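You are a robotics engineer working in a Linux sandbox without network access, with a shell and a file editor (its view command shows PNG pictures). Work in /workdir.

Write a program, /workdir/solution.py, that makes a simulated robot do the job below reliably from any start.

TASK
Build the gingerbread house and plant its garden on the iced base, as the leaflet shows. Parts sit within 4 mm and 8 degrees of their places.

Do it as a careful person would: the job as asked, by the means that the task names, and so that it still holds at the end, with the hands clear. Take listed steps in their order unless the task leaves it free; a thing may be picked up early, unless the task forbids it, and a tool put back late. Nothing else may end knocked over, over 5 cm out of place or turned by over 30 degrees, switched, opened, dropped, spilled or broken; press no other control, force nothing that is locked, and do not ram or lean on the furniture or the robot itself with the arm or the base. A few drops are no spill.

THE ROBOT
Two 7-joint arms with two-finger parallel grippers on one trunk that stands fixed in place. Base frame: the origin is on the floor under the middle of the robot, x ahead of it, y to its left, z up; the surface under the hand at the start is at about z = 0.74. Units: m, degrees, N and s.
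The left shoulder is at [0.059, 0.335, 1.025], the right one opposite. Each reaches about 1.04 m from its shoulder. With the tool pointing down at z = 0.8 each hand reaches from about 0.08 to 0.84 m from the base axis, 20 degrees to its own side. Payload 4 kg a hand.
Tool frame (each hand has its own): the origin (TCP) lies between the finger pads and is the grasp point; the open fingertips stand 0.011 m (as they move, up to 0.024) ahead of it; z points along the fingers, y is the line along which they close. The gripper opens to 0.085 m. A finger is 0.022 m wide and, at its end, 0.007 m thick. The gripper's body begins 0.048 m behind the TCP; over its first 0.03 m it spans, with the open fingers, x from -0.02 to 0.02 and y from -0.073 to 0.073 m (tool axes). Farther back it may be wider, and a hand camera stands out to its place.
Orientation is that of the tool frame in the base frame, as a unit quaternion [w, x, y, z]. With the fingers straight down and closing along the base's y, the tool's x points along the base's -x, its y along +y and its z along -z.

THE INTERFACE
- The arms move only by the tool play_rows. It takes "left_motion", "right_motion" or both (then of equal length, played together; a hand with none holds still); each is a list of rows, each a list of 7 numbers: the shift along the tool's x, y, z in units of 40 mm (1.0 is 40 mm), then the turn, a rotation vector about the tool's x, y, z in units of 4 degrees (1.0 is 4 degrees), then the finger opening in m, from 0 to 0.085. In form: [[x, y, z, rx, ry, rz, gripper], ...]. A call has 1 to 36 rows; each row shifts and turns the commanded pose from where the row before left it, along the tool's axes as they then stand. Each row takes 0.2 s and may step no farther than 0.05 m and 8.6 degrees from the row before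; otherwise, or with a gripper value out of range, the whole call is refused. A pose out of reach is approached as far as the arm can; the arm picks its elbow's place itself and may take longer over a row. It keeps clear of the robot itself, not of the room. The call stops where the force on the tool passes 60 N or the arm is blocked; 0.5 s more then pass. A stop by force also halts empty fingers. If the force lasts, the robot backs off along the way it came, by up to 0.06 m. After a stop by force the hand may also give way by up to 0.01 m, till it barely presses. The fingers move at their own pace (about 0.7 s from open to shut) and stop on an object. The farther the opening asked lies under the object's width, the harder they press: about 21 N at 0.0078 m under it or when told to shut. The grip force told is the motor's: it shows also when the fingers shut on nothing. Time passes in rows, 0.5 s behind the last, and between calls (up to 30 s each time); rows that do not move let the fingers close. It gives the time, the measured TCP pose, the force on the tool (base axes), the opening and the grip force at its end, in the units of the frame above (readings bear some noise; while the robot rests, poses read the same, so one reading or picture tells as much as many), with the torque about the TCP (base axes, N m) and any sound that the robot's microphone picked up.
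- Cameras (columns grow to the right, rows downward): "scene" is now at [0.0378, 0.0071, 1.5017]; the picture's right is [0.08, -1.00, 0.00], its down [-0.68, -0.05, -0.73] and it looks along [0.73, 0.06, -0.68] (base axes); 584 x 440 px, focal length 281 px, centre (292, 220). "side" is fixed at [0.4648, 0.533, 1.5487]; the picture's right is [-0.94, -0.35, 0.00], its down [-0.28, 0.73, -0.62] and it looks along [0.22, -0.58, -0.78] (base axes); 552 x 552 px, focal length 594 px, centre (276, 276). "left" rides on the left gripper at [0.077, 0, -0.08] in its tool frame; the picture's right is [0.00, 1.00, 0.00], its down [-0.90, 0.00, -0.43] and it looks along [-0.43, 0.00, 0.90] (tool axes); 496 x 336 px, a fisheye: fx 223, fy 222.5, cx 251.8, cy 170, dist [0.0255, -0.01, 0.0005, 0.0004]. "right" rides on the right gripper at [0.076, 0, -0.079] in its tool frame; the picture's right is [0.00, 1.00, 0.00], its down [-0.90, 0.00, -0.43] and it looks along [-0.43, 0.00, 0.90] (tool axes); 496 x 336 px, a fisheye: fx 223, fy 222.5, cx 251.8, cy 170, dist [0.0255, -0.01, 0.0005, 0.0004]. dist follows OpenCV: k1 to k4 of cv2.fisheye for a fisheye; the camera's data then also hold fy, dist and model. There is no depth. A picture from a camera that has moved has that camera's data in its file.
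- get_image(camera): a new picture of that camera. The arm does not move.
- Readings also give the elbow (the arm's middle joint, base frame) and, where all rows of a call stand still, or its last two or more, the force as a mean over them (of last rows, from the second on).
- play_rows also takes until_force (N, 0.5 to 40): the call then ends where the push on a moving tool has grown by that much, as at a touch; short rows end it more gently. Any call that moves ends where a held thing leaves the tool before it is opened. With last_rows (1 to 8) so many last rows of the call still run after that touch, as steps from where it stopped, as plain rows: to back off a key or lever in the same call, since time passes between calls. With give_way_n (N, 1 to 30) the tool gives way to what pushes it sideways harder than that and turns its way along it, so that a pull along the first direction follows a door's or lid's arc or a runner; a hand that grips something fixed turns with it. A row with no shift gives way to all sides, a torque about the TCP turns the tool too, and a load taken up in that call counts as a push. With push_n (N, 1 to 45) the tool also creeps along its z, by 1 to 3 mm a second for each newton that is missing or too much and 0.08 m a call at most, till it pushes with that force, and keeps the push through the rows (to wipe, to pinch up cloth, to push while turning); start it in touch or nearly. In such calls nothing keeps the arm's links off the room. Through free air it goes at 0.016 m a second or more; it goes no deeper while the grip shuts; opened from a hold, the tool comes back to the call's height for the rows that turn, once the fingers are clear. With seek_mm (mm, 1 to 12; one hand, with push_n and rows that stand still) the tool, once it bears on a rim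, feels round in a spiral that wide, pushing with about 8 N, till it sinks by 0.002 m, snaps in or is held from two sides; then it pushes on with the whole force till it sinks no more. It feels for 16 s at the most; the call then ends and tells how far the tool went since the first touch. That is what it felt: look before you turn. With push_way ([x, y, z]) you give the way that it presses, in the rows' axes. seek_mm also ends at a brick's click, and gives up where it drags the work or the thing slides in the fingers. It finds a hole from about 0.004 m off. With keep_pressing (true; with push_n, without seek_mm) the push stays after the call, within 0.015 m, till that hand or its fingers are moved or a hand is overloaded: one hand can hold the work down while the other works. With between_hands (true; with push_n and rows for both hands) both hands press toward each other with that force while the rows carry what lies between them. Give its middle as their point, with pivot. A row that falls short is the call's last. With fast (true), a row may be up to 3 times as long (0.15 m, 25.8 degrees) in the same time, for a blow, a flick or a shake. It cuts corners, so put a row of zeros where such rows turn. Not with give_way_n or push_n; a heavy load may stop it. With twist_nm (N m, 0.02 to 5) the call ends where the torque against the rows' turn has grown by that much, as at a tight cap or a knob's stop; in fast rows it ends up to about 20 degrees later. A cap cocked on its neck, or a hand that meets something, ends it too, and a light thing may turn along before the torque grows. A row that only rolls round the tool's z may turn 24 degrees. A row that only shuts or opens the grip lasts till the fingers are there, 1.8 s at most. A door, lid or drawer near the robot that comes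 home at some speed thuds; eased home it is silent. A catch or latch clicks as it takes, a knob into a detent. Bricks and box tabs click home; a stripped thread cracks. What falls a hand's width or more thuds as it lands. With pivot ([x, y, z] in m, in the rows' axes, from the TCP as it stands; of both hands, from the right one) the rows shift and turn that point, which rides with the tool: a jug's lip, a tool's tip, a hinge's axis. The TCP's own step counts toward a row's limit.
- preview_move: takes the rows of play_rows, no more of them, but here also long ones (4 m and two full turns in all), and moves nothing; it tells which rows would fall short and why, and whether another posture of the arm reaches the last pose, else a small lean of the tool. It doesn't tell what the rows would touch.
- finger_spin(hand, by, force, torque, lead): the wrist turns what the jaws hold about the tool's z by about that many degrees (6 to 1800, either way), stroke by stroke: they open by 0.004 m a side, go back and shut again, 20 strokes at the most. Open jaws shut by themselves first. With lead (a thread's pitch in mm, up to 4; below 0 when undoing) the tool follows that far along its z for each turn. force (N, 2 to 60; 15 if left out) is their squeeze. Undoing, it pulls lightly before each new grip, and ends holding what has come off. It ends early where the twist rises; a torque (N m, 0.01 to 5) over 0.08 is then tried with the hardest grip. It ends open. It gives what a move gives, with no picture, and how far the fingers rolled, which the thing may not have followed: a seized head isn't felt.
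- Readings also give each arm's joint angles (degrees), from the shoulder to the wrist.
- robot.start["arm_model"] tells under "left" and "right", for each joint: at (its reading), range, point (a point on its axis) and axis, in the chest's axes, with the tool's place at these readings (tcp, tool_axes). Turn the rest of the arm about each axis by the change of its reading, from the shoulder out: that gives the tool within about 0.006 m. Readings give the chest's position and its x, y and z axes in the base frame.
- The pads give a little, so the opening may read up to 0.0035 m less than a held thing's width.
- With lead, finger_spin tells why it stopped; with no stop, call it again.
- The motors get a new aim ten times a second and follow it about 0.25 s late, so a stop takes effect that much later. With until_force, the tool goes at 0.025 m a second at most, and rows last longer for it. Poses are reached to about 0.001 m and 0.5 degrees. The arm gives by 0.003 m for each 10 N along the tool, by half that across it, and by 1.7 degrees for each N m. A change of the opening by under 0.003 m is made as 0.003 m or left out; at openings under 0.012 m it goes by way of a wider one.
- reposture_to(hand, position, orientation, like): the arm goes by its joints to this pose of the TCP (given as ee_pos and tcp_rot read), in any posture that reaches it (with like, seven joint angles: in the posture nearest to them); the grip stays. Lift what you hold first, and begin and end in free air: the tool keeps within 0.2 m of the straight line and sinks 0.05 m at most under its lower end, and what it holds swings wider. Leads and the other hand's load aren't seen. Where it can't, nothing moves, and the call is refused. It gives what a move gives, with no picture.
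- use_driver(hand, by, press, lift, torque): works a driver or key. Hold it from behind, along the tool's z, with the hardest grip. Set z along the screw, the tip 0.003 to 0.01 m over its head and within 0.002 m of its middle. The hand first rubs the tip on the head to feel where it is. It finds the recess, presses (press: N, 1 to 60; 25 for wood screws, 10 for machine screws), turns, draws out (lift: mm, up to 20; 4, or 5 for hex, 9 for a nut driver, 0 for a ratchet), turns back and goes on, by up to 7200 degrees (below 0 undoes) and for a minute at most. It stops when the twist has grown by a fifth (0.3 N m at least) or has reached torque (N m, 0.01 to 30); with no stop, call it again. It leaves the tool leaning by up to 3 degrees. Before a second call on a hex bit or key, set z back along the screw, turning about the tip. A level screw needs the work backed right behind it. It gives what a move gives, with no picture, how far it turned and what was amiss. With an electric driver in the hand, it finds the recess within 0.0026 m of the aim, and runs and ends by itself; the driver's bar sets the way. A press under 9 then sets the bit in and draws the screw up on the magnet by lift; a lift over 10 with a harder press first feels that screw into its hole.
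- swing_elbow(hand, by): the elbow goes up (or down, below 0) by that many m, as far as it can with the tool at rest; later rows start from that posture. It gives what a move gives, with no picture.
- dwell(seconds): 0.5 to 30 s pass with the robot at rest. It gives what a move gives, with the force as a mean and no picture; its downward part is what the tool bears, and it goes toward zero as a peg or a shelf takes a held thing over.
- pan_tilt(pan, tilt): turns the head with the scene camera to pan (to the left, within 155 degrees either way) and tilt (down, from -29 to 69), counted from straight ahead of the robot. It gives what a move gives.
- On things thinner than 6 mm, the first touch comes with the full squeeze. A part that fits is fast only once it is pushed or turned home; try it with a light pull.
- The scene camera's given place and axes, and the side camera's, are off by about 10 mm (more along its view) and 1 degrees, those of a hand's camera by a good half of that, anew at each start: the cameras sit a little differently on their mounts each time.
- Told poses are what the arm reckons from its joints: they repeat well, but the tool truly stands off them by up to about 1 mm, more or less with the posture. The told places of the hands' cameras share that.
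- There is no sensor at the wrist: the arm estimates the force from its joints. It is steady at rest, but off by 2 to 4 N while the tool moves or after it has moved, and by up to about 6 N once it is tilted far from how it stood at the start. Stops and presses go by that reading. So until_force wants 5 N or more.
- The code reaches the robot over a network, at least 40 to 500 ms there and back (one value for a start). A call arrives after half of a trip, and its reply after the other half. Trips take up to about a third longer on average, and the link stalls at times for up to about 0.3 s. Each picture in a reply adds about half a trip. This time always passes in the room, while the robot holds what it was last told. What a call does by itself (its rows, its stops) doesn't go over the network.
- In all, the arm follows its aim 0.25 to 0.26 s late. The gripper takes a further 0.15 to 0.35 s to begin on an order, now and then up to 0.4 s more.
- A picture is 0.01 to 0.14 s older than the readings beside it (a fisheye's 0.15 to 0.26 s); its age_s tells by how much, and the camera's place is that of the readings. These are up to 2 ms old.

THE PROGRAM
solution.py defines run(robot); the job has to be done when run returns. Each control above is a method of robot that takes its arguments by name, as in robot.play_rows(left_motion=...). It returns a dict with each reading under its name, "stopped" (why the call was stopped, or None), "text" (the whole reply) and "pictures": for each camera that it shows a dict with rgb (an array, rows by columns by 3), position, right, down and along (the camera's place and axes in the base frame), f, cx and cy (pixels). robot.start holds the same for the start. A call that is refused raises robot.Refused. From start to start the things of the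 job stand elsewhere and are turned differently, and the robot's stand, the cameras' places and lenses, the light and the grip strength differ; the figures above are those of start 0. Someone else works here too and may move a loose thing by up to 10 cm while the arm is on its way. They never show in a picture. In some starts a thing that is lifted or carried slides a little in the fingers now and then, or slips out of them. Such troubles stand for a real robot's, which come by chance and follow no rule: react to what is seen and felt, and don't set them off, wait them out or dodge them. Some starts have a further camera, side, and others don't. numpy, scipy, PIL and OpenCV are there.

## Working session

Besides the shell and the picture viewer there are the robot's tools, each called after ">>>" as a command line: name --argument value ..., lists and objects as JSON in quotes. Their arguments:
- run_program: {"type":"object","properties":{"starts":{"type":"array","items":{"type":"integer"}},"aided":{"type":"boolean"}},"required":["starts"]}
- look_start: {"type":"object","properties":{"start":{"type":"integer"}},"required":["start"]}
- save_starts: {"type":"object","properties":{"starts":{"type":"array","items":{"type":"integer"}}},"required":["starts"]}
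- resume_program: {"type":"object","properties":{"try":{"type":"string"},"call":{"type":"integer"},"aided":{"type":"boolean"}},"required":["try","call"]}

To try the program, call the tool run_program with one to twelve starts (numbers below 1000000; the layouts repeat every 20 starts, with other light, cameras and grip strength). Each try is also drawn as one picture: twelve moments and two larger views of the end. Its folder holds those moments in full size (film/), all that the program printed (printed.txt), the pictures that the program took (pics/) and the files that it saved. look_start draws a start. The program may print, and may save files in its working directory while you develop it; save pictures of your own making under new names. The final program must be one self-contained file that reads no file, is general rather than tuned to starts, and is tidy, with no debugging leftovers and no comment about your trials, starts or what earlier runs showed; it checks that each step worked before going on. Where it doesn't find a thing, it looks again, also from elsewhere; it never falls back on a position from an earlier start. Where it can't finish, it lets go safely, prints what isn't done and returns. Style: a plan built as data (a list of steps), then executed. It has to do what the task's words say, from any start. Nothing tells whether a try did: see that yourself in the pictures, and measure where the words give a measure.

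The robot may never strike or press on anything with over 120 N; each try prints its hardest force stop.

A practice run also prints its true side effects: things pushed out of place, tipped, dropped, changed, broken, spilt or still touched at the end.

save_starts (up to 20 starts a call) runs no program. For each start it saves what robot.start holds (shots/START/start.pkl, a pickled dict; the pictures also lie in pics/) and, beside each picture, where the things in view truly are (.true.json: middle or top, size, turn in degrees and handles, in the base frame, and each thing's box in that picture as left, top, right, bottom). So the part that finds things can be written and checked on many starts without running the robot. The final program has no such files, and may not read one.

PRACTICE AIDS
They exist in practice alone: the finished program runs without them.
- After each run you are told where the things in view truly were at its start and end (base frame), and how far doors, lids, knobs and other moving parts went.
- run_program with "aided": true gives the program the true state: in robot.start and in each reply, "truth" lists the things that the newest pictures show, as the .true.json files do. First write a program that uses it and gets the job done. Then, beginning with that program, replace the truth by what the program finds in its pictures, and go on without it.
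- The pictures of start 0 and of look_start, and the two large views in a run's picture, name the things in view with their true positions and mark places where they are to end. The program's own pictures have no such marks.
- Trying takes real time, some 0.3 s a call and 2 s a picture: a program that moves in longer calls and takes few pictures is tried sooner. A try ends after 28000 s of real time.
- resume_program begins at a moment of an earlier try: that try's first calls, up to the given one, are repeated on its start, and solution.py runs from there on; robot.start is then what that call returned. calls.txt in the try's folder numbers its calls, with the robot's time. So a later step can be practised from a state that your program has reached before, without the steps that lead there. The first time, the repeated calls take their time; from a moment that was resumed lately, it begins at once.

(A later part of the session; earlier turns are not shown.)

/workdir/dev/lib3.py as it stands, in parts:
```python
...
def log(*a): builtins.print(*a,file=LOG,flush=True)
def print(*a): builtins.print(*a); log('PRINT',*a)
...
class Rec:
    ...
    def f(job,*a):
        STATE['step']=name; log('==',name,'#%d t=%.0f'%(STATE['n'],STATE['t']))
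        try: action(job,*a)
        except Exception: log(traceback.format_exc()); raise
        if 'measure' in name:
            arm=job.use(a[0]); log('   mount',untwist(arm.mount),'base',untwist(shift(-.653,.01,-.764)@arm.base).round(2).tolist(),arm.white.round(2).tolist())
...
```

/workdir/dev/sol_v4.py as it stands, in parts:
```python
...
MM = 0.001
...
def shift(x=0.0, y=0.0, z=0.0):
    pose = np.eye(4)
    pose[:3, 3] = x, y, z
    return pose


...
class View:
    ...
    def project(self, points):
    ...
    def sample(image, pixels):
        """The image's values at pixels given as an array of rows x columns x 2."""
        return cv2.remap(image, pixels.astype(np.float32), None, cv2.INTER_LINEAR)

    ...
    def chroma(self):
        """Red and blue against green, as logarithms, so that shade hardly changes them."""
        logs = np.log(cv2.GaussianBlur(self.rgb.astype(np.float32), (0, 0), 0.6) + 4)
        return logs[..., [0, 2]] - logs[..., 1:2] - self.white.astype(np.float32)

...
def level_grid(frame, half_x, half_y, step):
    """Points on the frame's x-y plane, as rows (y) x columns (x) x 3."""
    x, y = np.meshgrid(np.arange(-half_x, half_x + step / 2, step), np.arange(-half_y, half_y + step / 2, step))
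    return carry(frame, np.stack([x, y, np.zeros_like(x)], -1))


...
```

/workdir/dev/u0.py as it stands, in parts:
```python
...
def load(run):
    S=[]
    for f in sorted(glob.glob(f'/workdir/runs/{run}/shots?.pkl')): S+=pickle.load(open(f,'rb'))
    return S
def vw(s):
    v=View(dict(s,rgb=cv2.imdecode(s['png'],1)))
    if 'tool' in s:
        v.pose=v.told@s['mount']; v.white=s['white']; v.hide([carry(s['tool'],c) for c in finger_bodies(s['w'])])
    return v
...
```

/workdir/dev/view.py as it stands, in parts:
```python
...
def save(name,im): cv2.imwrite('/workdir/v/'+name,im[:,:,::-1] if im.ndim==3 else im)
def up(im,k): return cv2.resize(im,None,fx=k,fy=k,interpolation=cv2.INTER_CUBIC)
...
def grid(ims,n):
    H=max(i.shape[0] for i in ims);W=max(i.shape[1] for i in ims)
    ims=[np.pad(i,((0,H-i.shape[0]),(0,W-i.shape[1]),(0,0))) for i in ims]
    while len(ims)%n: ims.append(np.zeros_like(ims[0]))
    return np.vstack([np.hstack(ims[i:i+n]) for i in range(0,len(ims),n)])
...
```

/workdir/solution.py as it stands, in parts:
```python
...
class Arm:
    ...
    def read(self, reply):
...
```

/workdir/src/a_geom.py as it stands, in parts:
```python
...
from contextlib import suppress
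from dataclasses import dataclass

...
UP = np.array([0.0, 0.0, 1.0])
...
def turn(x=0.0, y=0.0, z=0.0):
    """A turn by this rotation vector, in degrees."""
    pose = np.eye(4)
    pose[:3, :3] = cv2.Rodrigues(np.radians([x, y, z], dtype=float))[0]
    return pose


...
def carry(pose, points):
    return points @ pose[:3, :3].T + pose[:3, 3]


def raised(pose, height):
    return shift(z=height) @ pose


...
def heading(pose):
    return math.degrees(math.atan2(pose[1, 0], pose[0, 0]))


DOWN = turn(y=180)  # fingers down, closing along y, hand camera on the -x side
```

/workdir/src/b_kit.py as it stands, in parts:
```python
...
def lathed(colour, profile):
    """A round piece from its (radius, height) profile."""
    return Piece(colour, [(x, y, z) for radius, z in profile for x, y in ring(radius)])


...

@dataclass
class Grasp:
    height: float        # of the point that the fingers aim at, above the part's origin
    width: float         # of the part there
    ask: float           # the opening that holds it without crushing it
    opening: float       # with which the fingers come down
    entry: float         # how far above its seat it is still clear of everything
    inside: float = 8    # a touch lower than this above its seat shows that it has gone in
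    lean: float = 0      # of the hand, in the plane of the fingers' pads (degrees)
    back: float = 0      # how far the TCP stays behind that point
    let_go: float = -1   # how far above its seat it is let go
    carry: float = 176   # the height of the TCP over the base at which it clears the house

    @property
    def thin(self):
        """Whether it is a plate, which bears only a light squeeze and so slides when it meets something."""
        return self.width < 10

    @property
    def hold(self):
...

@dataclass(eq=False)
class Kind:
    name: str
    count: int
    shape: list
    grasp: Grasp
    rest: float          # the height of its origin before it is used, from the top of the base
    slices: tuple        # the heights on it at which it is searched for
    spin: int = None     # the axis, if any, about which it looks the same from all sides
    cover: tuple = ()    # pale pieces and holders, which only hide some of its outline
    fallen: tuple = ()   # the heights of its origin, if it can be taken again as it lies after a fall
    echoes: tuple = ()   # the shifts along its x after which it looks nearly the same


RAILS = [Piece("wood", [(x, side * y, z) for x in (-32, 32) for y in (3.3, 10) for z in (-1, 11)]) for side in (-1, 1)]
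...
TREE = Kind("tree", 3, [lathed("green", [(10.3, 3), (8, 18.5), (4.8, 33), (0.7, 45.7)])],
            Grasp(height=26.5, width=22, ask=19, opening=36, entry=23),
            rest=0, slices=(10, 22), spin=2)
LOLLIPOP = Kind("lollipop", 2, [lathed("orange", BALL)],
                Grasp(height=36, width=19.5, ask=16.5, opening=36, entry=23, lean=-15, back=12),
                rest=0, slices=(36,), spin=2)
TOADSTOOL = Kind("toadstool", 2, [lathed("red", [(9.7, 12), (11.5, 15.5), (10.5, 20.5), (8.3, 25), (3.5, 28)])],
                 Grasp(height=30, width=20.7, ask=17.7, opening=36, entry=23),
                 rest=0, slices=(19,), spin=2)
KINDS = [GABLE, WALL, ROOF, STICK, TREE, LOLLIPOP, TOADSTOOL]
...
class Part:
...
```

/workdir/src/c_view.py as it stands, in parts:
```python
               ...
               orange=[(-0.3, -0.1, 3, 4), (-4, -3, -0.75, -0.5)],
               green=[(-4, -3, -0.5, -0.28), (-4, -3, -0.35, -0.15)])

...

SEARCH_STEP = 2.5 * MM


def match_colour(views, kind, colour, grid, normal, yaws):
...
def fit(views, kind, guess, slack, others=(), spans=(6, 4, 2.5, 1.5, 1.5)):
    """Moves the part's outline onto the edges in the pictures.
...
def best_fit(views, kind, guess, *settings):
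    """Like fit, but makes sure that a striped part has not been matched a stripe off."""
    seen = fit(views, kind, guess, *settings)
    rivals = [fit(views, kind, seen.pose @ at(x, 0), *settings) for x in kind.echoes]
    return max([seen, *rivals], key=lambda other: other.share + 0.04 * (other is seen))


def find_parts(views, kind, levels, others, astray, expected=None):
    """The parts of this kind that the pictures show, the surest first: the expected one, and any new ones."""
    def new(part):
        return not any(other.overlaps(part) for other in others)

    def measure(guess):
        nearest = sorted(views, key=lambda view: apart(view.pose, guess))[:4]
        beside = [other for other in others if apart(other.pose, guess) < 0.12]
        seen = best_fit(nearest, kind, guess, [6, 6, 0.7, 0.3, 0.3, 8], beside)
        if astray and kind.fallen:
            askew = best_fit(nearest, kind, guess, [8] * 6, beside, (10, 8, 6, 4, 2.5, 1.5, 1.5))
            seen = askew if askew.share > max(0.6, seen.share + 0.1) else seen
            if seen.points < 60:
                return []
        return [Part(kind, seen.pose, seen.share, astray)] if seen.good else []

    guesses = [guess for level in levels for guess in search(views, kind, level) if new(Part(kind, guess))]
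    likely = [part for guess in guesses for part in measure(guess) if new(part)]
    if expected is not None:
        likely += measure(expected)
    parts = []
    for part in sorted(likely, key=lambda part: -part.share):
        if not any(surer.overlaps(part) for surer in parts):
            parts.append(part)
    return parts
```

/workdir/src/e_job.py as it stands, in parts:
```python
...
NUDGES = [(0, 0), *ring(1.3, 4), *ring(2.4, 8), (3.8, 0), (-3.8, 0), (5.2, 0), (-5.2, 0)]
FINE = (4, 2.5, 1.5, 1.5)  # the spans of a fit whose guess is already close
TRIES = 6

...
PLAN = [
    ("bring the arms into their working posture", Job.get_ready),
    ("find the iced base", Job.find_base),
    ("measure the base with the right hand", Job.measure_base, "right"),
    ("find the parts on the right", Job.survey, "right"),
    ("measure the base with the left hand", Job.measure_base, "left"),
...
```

>>> run_program --starts '[901,902,903,904]' --aided true

```text
start 901: the program ran to its end; ended at 980 s after 704 calls; force stops 0; side effects: none; picture: runs/046_start901/film.png
truly, at the start (base frame, m): gingerbread wall middle [0.723, 0.235, 0.773], turned -90.0 degrees; gingerbread gable middle [0.793, 0.235, 0.792], turned -90.0 degrees; gingerbread roof middle [0.648, 0.235, 0.759], turned 0.0 degrees; gingerbread wall middle [0.723, -0.255, 0.773], turned -90.0 degrees; gingerbread gable middle [0.793, -0.255, 0.792], turned -90.0 degrees; gingerbread roof middle [0.648, -0.255, 0.759], turned 0.0 degrees; peppermint stick middle [0.799, -0.01, 0.764], turned 0.0 degrees; sugar tree middle [0.568, 0.155, 0.78], turned -90.0 degrees; sugar tree middle [0.568, 0.251, 0.78], turned -90.0 degrees; sugar tree middle [0.568, -0.25, 0.78], turned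 -90.0 degrees; orange lollipop middle [0.568, 0.203, 0.78], turned -90.0 degrees; orange lollipop middle [0.568, -0.31, 0.78], turned -90.0 degrees; red toadstool middle [0.568, 0.299, 0.771], turned -90.0 degrees; red toadstool middle [0.568, -0.19, 0.771], turned -90.0 degrees; iced base middle [0.653, -0.01, 0.759], turned -90.0 degrees; green work board middle [0.683, -0.01, 0.752], turned -90.0 degrees
truly, at the end (base frame, m): gingerbread wall middle [0.653, 0.03, 0.789], turned 180.0 degrees; gingerbread gable middle [0.613, -0.01, 0.808], turned -90.0 degrees; gingerbread roof middle [0.653, 0.025, 0.842], turned 90.0 degrees; gingerbread wall middle [0.653, -0.05, 0.789], turned 0.0 degrees; gingerbread gable middle [0.693, -0.01, 0.808], turned -90.0 degrees; gingerbread roof middle [0.653, -0.045, 0.842], turned -90.0 degrees; peppermint stick middle [0.652, -0.01, 0.858], turned -90.0 degrees; sugar tree middle [0.546, 0.109, 0.757], turned 41.0 degrees; sugar tree middle [0.686, 0.121, 0.764], turned -125.0 degrees; sugar tree middle [0.675, -0.136, 0.769], turned -81.0 degrees; orange lollipop middle [0.584, 0.056, 0.772], turned -126.0 degrees; orange lollipop middle [0.568, -0.31, 0.78], turned -90.0 degrees; red toadstool middle [0.568, 0.299, 0.771], turned -90.0 degrees; red toadstool middle [0.568, -0.19, 0.771], turned -90.0 degrees; iced base middle [0.653, -0.01, 0.759], turned -90.0 degrees; green work board middle [0.683, -0.01, 0.752], turned -90.0 degrees
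The house is built and the garden planted.

start 902: the program ran to its end; ended at 941 s after 702 calls; force stops 0; side effects: house toadstool6 on the floor; picture: runs/046_start902/film.png
truly, at the start (base frame, m): gingerbread wall middle [0.723, 0.235, 0.773], turned -90.0 degrees; gingerbread gable middle [0.793, 0.235, 0.792], turned -90.0 degrees; gingerbread roof middle [0.648, 0.235, 0.759], turned 0.0 degrees; gingerbread wall middle [0.723, -0.255, 0.773], turned -90.0 degrees; gingerbread gable middle [0.793, -0.255, 0.792], turned -90.0 degrees; gingerbread roof middle [0.648, -0.255, 0.759], turned 0.0 degrees; peppermint stick middle [0.799, -0.01, 0.764], turned 0.0 degrees; sugar tree middle [0.568, 0.155, 0.78], turned -90.0 degrees; sugar tree middle [0.568, 0.251, 0.78], turned -90.0 degrees; sugar tree middle [0.568, -0.25, 0.78], turned -90.0 degrees; orange lollipop middle [0.568, 0.203, 0.78], turned -90.0 degrees; orange lollipop middle [0.568, -0.31, 0.78], turned -90.0 degrees; red toadstool middle [0.568, 0.299, 0.771], turned -90.0 degrees; red toadstool middle [0.568, -0.19, 0.771], turned -90.0 degrees; iced base middle [0.653, -0.01, 0.759], turned -90.0 degrees; green work board middle [0.683, -0.01, 0.752], turned -90.0 degrees
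truly, at the end (base frame, m): gingerbread wall middle [0.653, 0.029, 0.789], turned -180.0 degrees; gingerbread gable middle [0.613, -0.011, 0.808], turned -90.0 degrees; gingerbread roof middle [0.653, 0.024, 0.842], turned 90.0 degrees; gingerbread wall middle [0.653, -0.051, 0.789], turned 0.0 degrees; gingerbread gable middle [0.694, -0.011, 0.808], turned -90.0 degrees; gingerbread roof middle [0.653, -0.046, 0.842], turned -90.0 degrees; peppermint stick middle [0.653, -0.011, 0.858], turned -90.0 degrees; sugar tree middle [0.569, 0.155, 0.78], turned -90.0 degrees; sugar tree middle [0.662, 0.151, 0.757], turned -144.0 degrees; sugar tree middle [0.712, -0.149, 0.757], turned -99.0 degrees; orange lollipop middle [0.597, 0.129, 0.756], turned -108.0 degrees; orange lollipop middle [0.595, -0.112, 0.772], turned -51.0 degrees; red toadstool middle [0.569, 0.299, 0.771], turned -90.0 degrees; red toadstool middle [0.575, -0.264, 0.015], turned -149.0 degrees; iced base middle [0.653, -0.01, 0.759], turned -90.0 degrees; green work board middle [0.683, -0.01, 0.752], turned -90.0 degrees
The house is built and the garden planted.

start 903: the program ran to its end; ended at 1064 s after 683 calls; force stops 0; side effects: none; picture: runs/046_start903/film.png
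truly, at the start (base frame, m): gingerbread wall middle [0.723, 0.235, 0.773], turned -90.0 degrees; gingerbread gable middle [0.793, 0.235, 0.792], turned -90.0 degrees; gingerbread roof middle [0.648, 0.235, 0.759], turned 0.0 degrees; gingerbread wall middle [0.723, -0.255, 0.773], turned -90.0 degrees; gingerbread gable middle [0.793, -0.255, 0.792], turned -90.0 degrees; gingerbread roof middle [0.648, -0.255, 0.759], turned 0.0 degrees; peppermint stick middle [0.799, -0.01, 0.764], turned 0.0 degrees; sugar tree middle [0.568, 0.155, 0.78], turned -90.0 degrees; sugar tree middle [0.568, 0.251, 0.78], turned -90.0 degrees; sugar tree middle [0.568, -0.25, 0.78], turned -90.0 degrees; orange lollipop middle [0.568, 0.203, 0.78], turned -90.0 degrees; orange lollipop middle [0.568, -0.31, 0.78], turned -90.0 degrees; red toadstool middle [0.568, 0.299, 0.771], turned -90.0 degrees; red toadstool middle [0.568, -0.19, 0.771], turned -90.0 degrees; iced base middle [0.653, -0.01, 0.759], turned -90.0 degrees; green work board middle [0.683, -0.01, 0.752], turned -90.0 degrees
truly, at the end (base frame, m): gingerbread wall middle [0.653, 0.03, 0.789], turned 180.0 degrees; gingerbread gable middle [0.613, -0.01, 0.808], turned -90.0 degrees; gingerbread roof middle [0.653, 0.025, 0.842], turned 90.0 degrees; gingerbread wall middle [0.653, -0.05, 0.789], turned 0.0 degrees; gingerbread gable middle [0.694, -0.01, 0.808], turned -90.0 degrees; gingerbread roof middle [0.653, -0.045, 0.842], turned -90.0 degrees; peppermint stick middle [0.653, -0.01, 0.858], turned -90.0 degrees; sugar tree middle [0.568, 0.154, 0.78], turned -95.0 degrees; sugar tree middle [0.684, 0.122, 0.764], turned -136.0 degrees; sugar tree middle [0.568, -0.25, 0.78], turned -97.0 degrees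; orange lollipop middle [0.687, 0.212, 0.756], turned -123.0 degrees; orange lollipop middle [0.648, -0.233, 0.756], turned -29.0 degrees; red toadstool middle [0.619, 0.119, 0.766], turned 112.0 degrees; red toadstool middle [0.568, -0.191, 0.771], turned -90.0 degrees; iced base middle [0.653, -0.01, 0.759], turned -90.0 degrees; green work board middle [0.683, -0.01, 0.752], turned -90.0 degrees
The house is built and the garden planted.

start 904: the program ran to its end; ended at 1255 s after 708 calls; force stops 0; side effects: house lollipop3 on the floor; picture: runs/046_start904/film.png
truly, at the start (base frame, m): gingerbread wall middle [0.723, 0.235, 0.773], turned -90.0 degrees; gingerbread gable middle [0.793, 0.235, 0.792], turned -90.0 degrees; gingerbread roof middle [0.648, 0.235, 0.759], turned 0.0 degrees; gingerbread wall middle [0.723, -0.255, 0.773], turned -90.0 degrees; gingerbread gable middle [0.793, -0.255, 0.792], turned -90.0 degrees; gingerbread roof middle [0.648, -0.255, 0.759], turned 0.0 degrees; peppermint stick middle [0.799, -0.01, 0.764], turned 0.0 degrees; sugar tree middle [0.568, 0.155, 0.78], turned -90.0 degrees; sugar tree middle [0.568, 0.251, 0.78], turned -90.0 degrees; sugar tree middle [0.568, -0.25, 0.78], turned -90.0 degrees; orange lollipop middle [0.568, 0.203, 0.78], turned -90.0 degrees; orange lollipop middle [0.568, -0.31, 0.78], turned -90.0 degrees; red toadstool middle [0.568, 0.299, 0.771], turned -90.0 degrees; red toadstool middle [0.568, -0.19, 0.771], turned -90.0 degrees; iced base middle [0.653, -0.01, 0.759], turned -90.0 degrees
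truly, at the end (base frame, m): gingerbread wall middle [0.653, 0.03, 0.789], turned -180.0 degrees; gingerbread gable middle [0.613, -0.009, 0.808], turned -90.0 degrees; gingerbread roof middle [0.653, 0.026, 0.842], turned 90.0 degrees; gingerbread wall middle [0.653, -0.05, 0.789], turned 0.0 degrees; gingerbread gable middle [0.693, -0.009, 0.808], turned -90.0 degrees; gingerbread roof middle [0.653, -0.044, 0.842], turned -90.0 degrees; peppermint stick middle [0.653, -0.009, 0.858], turned -90.0 degrees; sugar tree middle [0.568, 0.155, 0.78], turned -90.0 degrees; sugar tree middle [0.567, 0.251, 0.78], turned -87.0 degrees; sugar tree middle [0.567, -0.249, 0.78], turned -87.0 degrees; orange lollipop middle [0.43, 0.127, 0.008], turned -89.0 degrees; orange lollipop middle [0.633, -0.286, 0.756], turned -106.0 degrees; red toadstool middle [0.613, 0.128, 0.762], turned 134.0 degrees; red toadstool middle [0.573, -0.142, 0.765], turned -87.0 degrees; iced base middle [0.653, -0.01, 0.759], turned -90.0 degrees; green work board middle [0.683, -0.01, 0.752], turned -90.0 degrees
The house is built and the garden planted.
```

```bash
cd /workdir && cp dev/sol_v4.py solution.py; grep TRUE runs/046_start901/log.txt | head -1; for s in 901 902 903 904; do grep -h INJECT runs/046_start$s/log.txt | sed 's/.*near//' | tr -d '\n' | tr -s ' '; echo; done; python - <<'E'
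exec(open('dev/u0.py').read())
ims=[]
for r in (901,902,903,904):
    S=load(f'046_start{r}')[-15:-1]
    ims+=[vw(S[i]).rgb[:250] for i in (0,7)]
save('a.png',up(grid(ims,2),1.4))
E
```

```text
TRUE {'name': 'sugar tree', 'centre': [0.546, 0.109, 0.757], 'size': [0.022, 0.022, 0.059], 'yaw': 41.0, 'tilt': 103, 'foot_top_z': [0.738, 0.777]}
 [ 61.0 96.0 120.0] [ 35.0 -121.0 121.0] [-100.0 149.0 176.0] [ -85.0 -298.0 78.0] [-83.0 58.0 120.0] [-74.0 273.0 122.0] [ -85.0 -180.0 59.0]
 [ 11.0 152.0 121.0] [ 60.0 -97.0 121.0] [-85.0 164.0 57.0] [-81.0 -71.0 120.0] [-83.0 128.0 121.0] [-84.0 309.0 60.0] [-70.0 -90.0 121.0]
 [ 59.0 97.0 121.0] [ -38.0 -192.0 121.0] [-85.0 164.0 57.0] [ -83.0 -154.0 122.0] [-85.0 183.0 121.0] [-32.0 131.0 120.0] [ -85.0 -180.0 60.0]
 [-84.0 261.0 57.0] [ -37.0 -193.0 121.0] [-85.0 164.0 57.0] [ -85.0 -195.0 121.0] [-84.0 169.0 122.0] [-30.0 132.0 121.0] [-70.0 -90.0 121.0]
```

View /workdir/v/a.png

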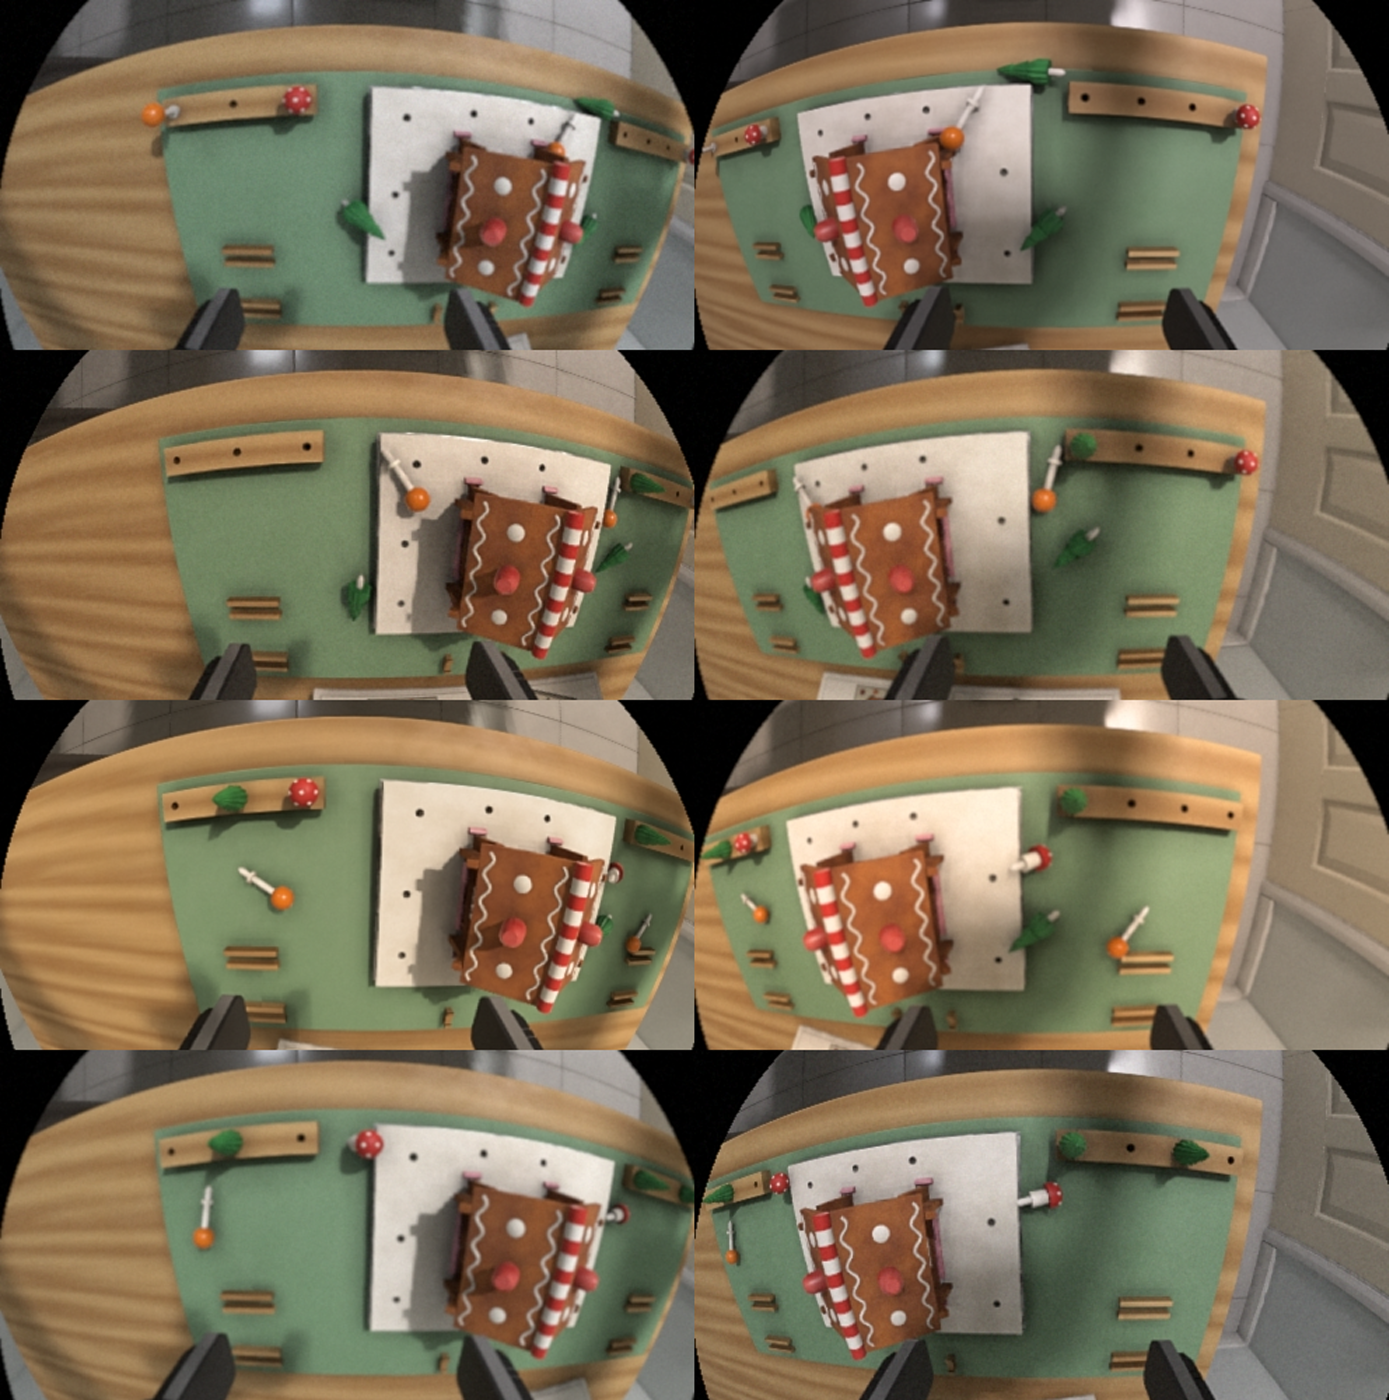

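```bash
cd /workdir; python - <<'E'
exec(open('dev/u0.py').read())
ims=[]
for r,i,c in ((903,0,(0.648,-0.233,0.756)),(904,7,(0.613,0.128,0.762)),(902,7,(0.662,0.151,0.757)),(902,0,(0.595,-0.112,0.772)),(903,7,(0.619,0.119,0.766))):
    S=load(f'046_start{r}')[-15:-1]; v=vw(S[i])
    g=level_grid(shift(*c),0.035,0.035,0.25*MM); px=v.project(g)
    im=cv2.remap(v.rgb,px.astype(np.float32),None,cv2.INTER_CUBIC); ch=v.sample(v.chroma(),px)
    im[::40,::4]=0; im[::4,::40]=0
    ims.append([im]+[np.repeat(np.clip(128+ch[...,k]*400,0,255).astype(np.uint8)[...,None],3,2) for k in (0,1)])
    print(r,np.median(ch,(0,1)).round(2).tolist(),ch[140,140].round(2).tolist())
save('a.png',grid([x[k] for k in range(3) for x in ims],5))
for r in (901,902,903,904):
    import re
    print(r,[(d['name'][-4:],d['centre'][2],d['tilt']) for d in [eval(l[5:]) for l in open(f'runs/046_start{r}/log.txt') if l.startswith('TRUE')] if d.get('tilt',0)>5])
E
```

```text
903 [-0.20000000298023224, -0.20000000298023224] [-0.019999999552965164, 0.009999999776482582]
904 [-0.18000000715255737, -0.15000000596046448] [0.0, 0.009999999776482582]
902 [-0.2199999988079071, -0.1899999976158142] [-0.6499999761581421, -0.4699999988079071]
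902 [0.009999999776482582, -0.009999999776482582] [0.009999999776482582, 0.009999999776482582]
903 [-0.05000000074505806, -0.11999999731779099] [-0.009999999776482582, 0.019999999552965164]
901 [('tree', 0.757, 103), ('tree', 0.764, 69), ('tree', 0.769, 47), ('ipop', 0.772, 83)]
902 [('tree', 0.757, 103), ('tree', 0.757, 103), ('ipop', 0.756, 83), ('ipop', 0.772, 83), ('tool', 0.015, 114)]
903 [('tree', 0.764, 68), ('ipop', 0.756, 83), ('ipop', 0.756, 83), ('tool', 0.766, 129)]
904 [('ipop', 0.008, 83), ('ipop', 0.756, 83), ('tool', 0.762, 104), ('tool', 0.765, 36)]
```

View /workdir/v/a.png

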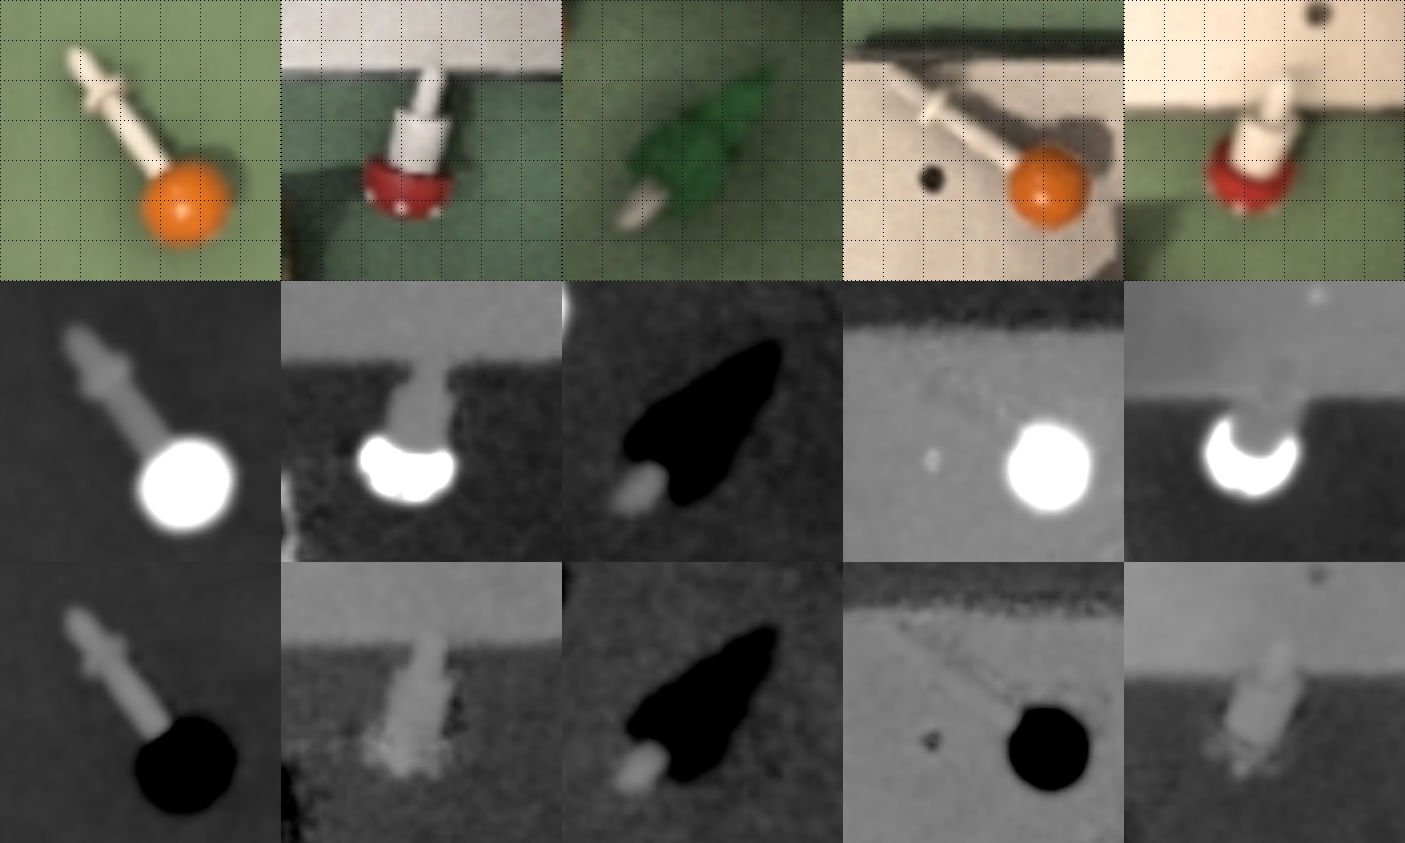

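```bash
cd /workdir && cp -r src dev/src_v4 && python - <<'E'
def sub(f,a,b):
    s=open(f).read(); assert s.count(a)==1,(f,a); open(f,'w').write(s.replace(a,b))
sub('src/a_geom.py','from dataclasses import dataclass','from dataclasses import dataclass, replace')
sub('src/a_geom.py','''DOWN = turn''','''def tilt(pose):
    return math.degrees(math.acos(np.clip(pose[2, 2], -1, 1)))


DOWN = turn''')
sub('src/b_kit.py','''    echoes: tuple = ()   # the shifts along its x after which it looks nearly the same
''','''    echoes: tuple = ()   # the shifts along its x after which it looks nearly the same
    toppled: Toppled = None
''')
sub('src/b_kit.py','''@dataclass(eq=False)
class Kind:''','''@dataclass
class Toppled:
    """What it takes to stand a garden piece up again."""
    stalk: list   # its white pieces, which show the way that it points
    head: float   # the height of its thickest place
    tilt: float   # of its axis, when it lies on a level top
    grasp: Grasp  # slanted so far that the hand is clear of the top both when it lies and when it stands

    def pose(self, head, yaw, degrees):
        """Its pose with the head at this point, tipped over toward the yaw."""
        return shift(*head) @ turn(z=yaw) @ turn(y=degrees) @ shift(z=-self.head * MM)

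    def lie(self, pose):
        """The opposite of pose: where the head is, and the yaw and tilt."""
        return carry(pose, self.head * MM * UP), heading(pose @ turn(y=-90)), tilt(pose)


@dataclass(eq=False)
class Kind:''')
sub('src/b_kit.py','''            rest=0, slices=(10, 22), spin=2)''','''            rest=0, slices=(10, 22), spin=2, fallen=(-24, -8),
            toppled=Toppled([lathed("white", [(3, -12), (3, 1)])], head=7, tilt=103, grasp=Grasp(
                height=4, width=22, ask=18.5, opening=30, entry=23, lean=-45, back=22.5, let_go=3)))''')
sub('src/b_kit.py','''                rest=0, slices=(36,), spin=2)''','''                rest=0, slices=(36,), spin=2, fallen=(-44, -26),
                toppled=Toppled([lathed("white", [(3, -12), (3, 27)])], head=36, tilt=83, grasp=Grasp(
                    height=36, width=19.5, ask=16.5, opening=30, entry=23, lean=-28, back=20)))''')
sub('src/b_kit.py','''                 rest=0, slices=(19,), spin=2)''','''                 rest=0, slices=(19,), spin=2, fallen=(-26, -8),
                 toppled=Toppled([lathed("white", [(3, -12), (3, 0)]), lathed("white", [(6.5, 0), (6.5, 13)])],
                                 head=17, tilt=75, grasp=Grasp(
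                     height=17, width=20.7, ask=17.7, opening=30, entry=23, lean=-30, back=20)))''')
sub('src/c_view.py','''               green=[(-4, -3, -0.5, -0.28), (-4, -3, -0.35, -0.15)])''','''               green=[(-4, -3, -0.5, -0.28), (-4, -3, -0.35, -0.15)],
               white=[(-0.17, -0.05, 0.08, 0.2), (-0.17, -0.05, 0.08, 0.2)])''')
sub('src/c_view.py','''SEARCH_STEP = 2.5 * MM
''','''SEARCH_STEP = 2.5 * MM
FINE, COARSE = (4, 2.5, 1.5, 1.5), (10, 8, 6, 4, 2.5, 1.5, 1.5)  # a fit's spans for a close and for a rough guess
''')
sub('src/e_job.py','''FINE = (4, 2.5, 1.5, 1.5)  # the spans of a fit whose guess is already close
''','')
sub('src/c_view.py','''def find_parts(''','''def fit_askew(views, kind, guess, others):
    """Like fit, for a part that has fallen; a garden piece is tried pointing all ways."""
    if not kind.toppled:
        return best_fit(views, kind, guess, [8] * 6, others, COARSE)
    toppled = kind.toppled
    whole = replace(kind, shape=kind.shape + toppled.stalk, grasp=toppled.grasp)
    head, _, _ = toppled.lie(guess)
    tries = [fit(views, whole, toppled.pose(head, yaw, degrees), [8, 8, 8, 20, 20, 0], others, COARSE)
             for yaw in range(0, 360, 30) for degrees in (55, 90, 125)]
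    best = max(tries, key=lambda seen: seen.share * min(seen.points, 60))
    return fit(views, replace(whole, shape=kind.shape, cover=toppled.stalk), best.pose, [1] * 6, others, FINE)


def find_parts(''')
sub('src/c_view.py','''best_fit(nearest, kind, guess, [8] * 6, beside, (10, 8, 6, 4, 2.5, 1.5, 1.5))''','''fit_askew(nearest, kind, guess, beside)''')
E
cat dev/w4.py | head -20; cat > dev/y1.py <<'E'
exec(open('/workdir/dev/u0.py').read())
CZ=dict(tree=16,lollipop=16,toadstool=7)
_fa=fit_askew
def fit_askew(views,kind,guess,o):
    t=time.time(); f=_fa(views,kind,guess,o); c=carry(f.pose,CZ[kind.name]*MM*UP)
    x=min([x for x in TR if kind.name in x['name']],key=lambda x:np.linalg.norm(x['centre']-c)); e=(c-x['centre'])*1000
    print('     askew %.2f/%d'%(f.share,f.points),e,'tilt %.0f/%d  %.1fs'%(tilt(f.pose),x.get('tilt',0),time.time()-t)); return f
for r in sys.argv[1:]:
    TR=[eval(l[5:]) for l in open(f'/workdir/runs/046_start{r}/log.txt') if l.startswith('TRUE')]
    S=load(f'046_start{r}')[-15:-1]
    for s in (S[0:4],S[7:11]):
        V=[vw(x) for x in s]; base=s[0]['base']
        others=[Part(p[3],base@p[4]) for p in PLAN if len(p)>4 and p[3].spin!=2]
        for kind in (TREE,LOLLIPOP,TOADSTOOL):
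            P=find_parts(V,kind,[raised(base,h*MM) for h in (0,*kind.fallen)],others,True)
            print(r,s[0]['cam'],kind.name,[(p.pose[:2,3].round(3).tolist(),round(tilt(p.pose)),round(float(p.share),2)) for p in P],flush=True)
E
timeout 550 python dev/y1.py 903
```

```text
from u0 import *
import re
from multiprocessing import Pool
T=lambda s:(s['truth']['things'] if isinstance(s['truth'],dict) else s['truth'])
def built(step,base):
    out=[]
    for p in PLAN:
        if p[0]==step: break
        if p[1] is Job.set_part: out.append(Part(p[3],base@p[4]))
    return out
def stats(V,K,pose,O):
    r={}
    for v in sorted(V,key=lambda view: apart(view.pose, pose))[:4]:
        cols=[c for c,_,_ in outline(v,K,pose,O)]
        for c in set(p.colour for p in K.shape):
            import copy; K2=copy.copy(K); K2.shape=[p for p in K.shape if p.colour==c]; K2.cover=list(K.cover)+[p for p in K.shape if p.colour!=c]
            for pts,ways,px,ok in find_edges(v,K2,pose,O,1.5):
                d=np.abs(((v.project(carry(pose,pts))-px)*ways).sum(1)-0.4); r.setdefault(c,[]).extend(ok&(d<1.3))
    return {c:(len(x),round(float(np.mean(x)),2)) for c,x in sorted(r.items())}
def one(run):
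     askew 0.98/50 [ 0.1 -0.0  0.4] tilt 2/0  2.1s
     askew 0.75/36 [-2.5 -5.9  8.0] tilt 63/68  3.4s
     askew 0.96/50 [ 0.1 -0.0  0.2] tilt 2/0  1.9s
     askew 0.98/50 [ 0.1 -0.0  0.3] tilt 2/0  1.9s
903 right tree []
     askew 1.00/77 [-0.3  0.2  0.4] tilt 85/83  2.5s
     askew 1.00/77 [-0.4  0.2  0.2] tilt 84/83  2.6s
903 right lollipop [([0.639, -0.246], 84, 1.0)]
     askew 0.83/48 [ 0.8 -2.4 -1.8] tilt 21/0  3.0s
     askew 0.07/15 [ 97.6 -39.3  18.0] tilt 89/129  4.4s
     askew 0.00/7 [  8.2 -45.9  24.8] tilt 102/129  2.6s
     askew 0.00/4 [ 69.6 -41.9  18.2] tilt 95/129  1.3s
     askew 0.00/0 [  53.2 -126.3    9.1] tilt 55/129  0.6s
     askew 0.00/8 [ 30.2 -30.2  11.0] tilt 90/129  4.9s
     askew 0.81/48 [ 0.5 -2.8 -2.0] tilt 23/0  3.1s
     askew 0.00/0 [  15.7 -106.3  -16.9] tilt 55/129  0.6s
     askew 0.00/0 [  78.9 -117.6  -12.9] tilt 87/129  1.3s
     askew 0.83/48 [ 6.1 -0.5  0.4] tilt 39/0  3.3s
     askew 0.75/8 [112.1 -40.3   0.1] tilt 76/129  4.2s
     askew 0.00/2 [ -3.2 -43.9  17.8] tilt 129/129  2.5s
     askew 0.00/4 [ 54.1 -33.9  13.6] tilt 103/129  1.9s
     askew 0.00/7 [ 36.2 -28.3   9.5] tilt 104/129  3.9s
     askew 0.00/0 [  18.2 -116.3    1.1] tilt 55/129  0.6s
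903 right toadstool []
     askew 0.94/50 [ 0.0 -1.2 -1.7] tilt 8/0  2.3s
     askew 0.75/131 [-0.7  1.4 -0.7] tilt 67/68  3.2s
     askew 0.77/130 [-0.5  1.3 -1.0] tilt 67/68  2.6s
     askew 0.90/52 [-0.1 -2.5 -3.3] tilt 15/0  1.7s
     askew 0.75/131 [-0.5  1.3 -0.9] tilt 67/68  3.6s
     askew 0.94/50 [ 0.0 -1.2 -1.7] tilt 8/0  2.3s
903 left tree [([0.675, 0.135], 67, 0.77)]
     askew 0.99/73 [-0.3  0.4  0.3] tilt 89/83  3.1s
     askew 0.99/73 [-0.3  0.5  0.2] tilt 88/83  3.1s
903 left lollipop [([0.673, 0.221], 88, 0.99)]
     askew 0.00/11 [141.4  94.7  17.0] tilt 123/0  4.9s
     askew 0.00/7 [71.2 84.7  9.3] tilt 100/0  5.7s
     askew 0.00/0 [  53.7 -126.3    9.2] tilt 55/129  0.7s
     askew 0.00/9 [123.7  99.6  20.2] tilt 75/0  1.4s
     askew 0.00/0 [  21.2 -133.8    9.2] tilt 55/129  0.6s
     askew 0.00/10 [52.5 98.6 21.7] tilt 101/0  2.9s
     askew 0.77/56 [1.3 1.2 1.0] tilt 141/129  4.2s
     askew 0.00/0 [  18.7 -151.3  -16.8] tilt 55/129  0.5s
     askew 0.00/0 [  86.0 -147.1  -13.3] tilt 86/129  1.4s
     askew 0.35/23 [ 68.5 -89.6  -3.8] tilt 46/129  4.9s
     askew 0.00/10 [149.6  84.9   7.8] tilt 110/0  3.3s
     askew 0.00/8 [90.8 88.8 12.6] tilt 100/0  1.6s
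     askew 0.00/4 [129.0  87.5   7.5] tilt 103/0  1.1s
     askew 0.00/0 [  21.2 -138.8    1.2] tilt 55/129  0.5s
     askew 0.00/0 [  56.2 -131.3    1.2] tilt 55/129  0.5s
     askew 0.00/8 [51.1 96.4 17.6] tilt 108/0  2.0s
903 left toadstool []
```

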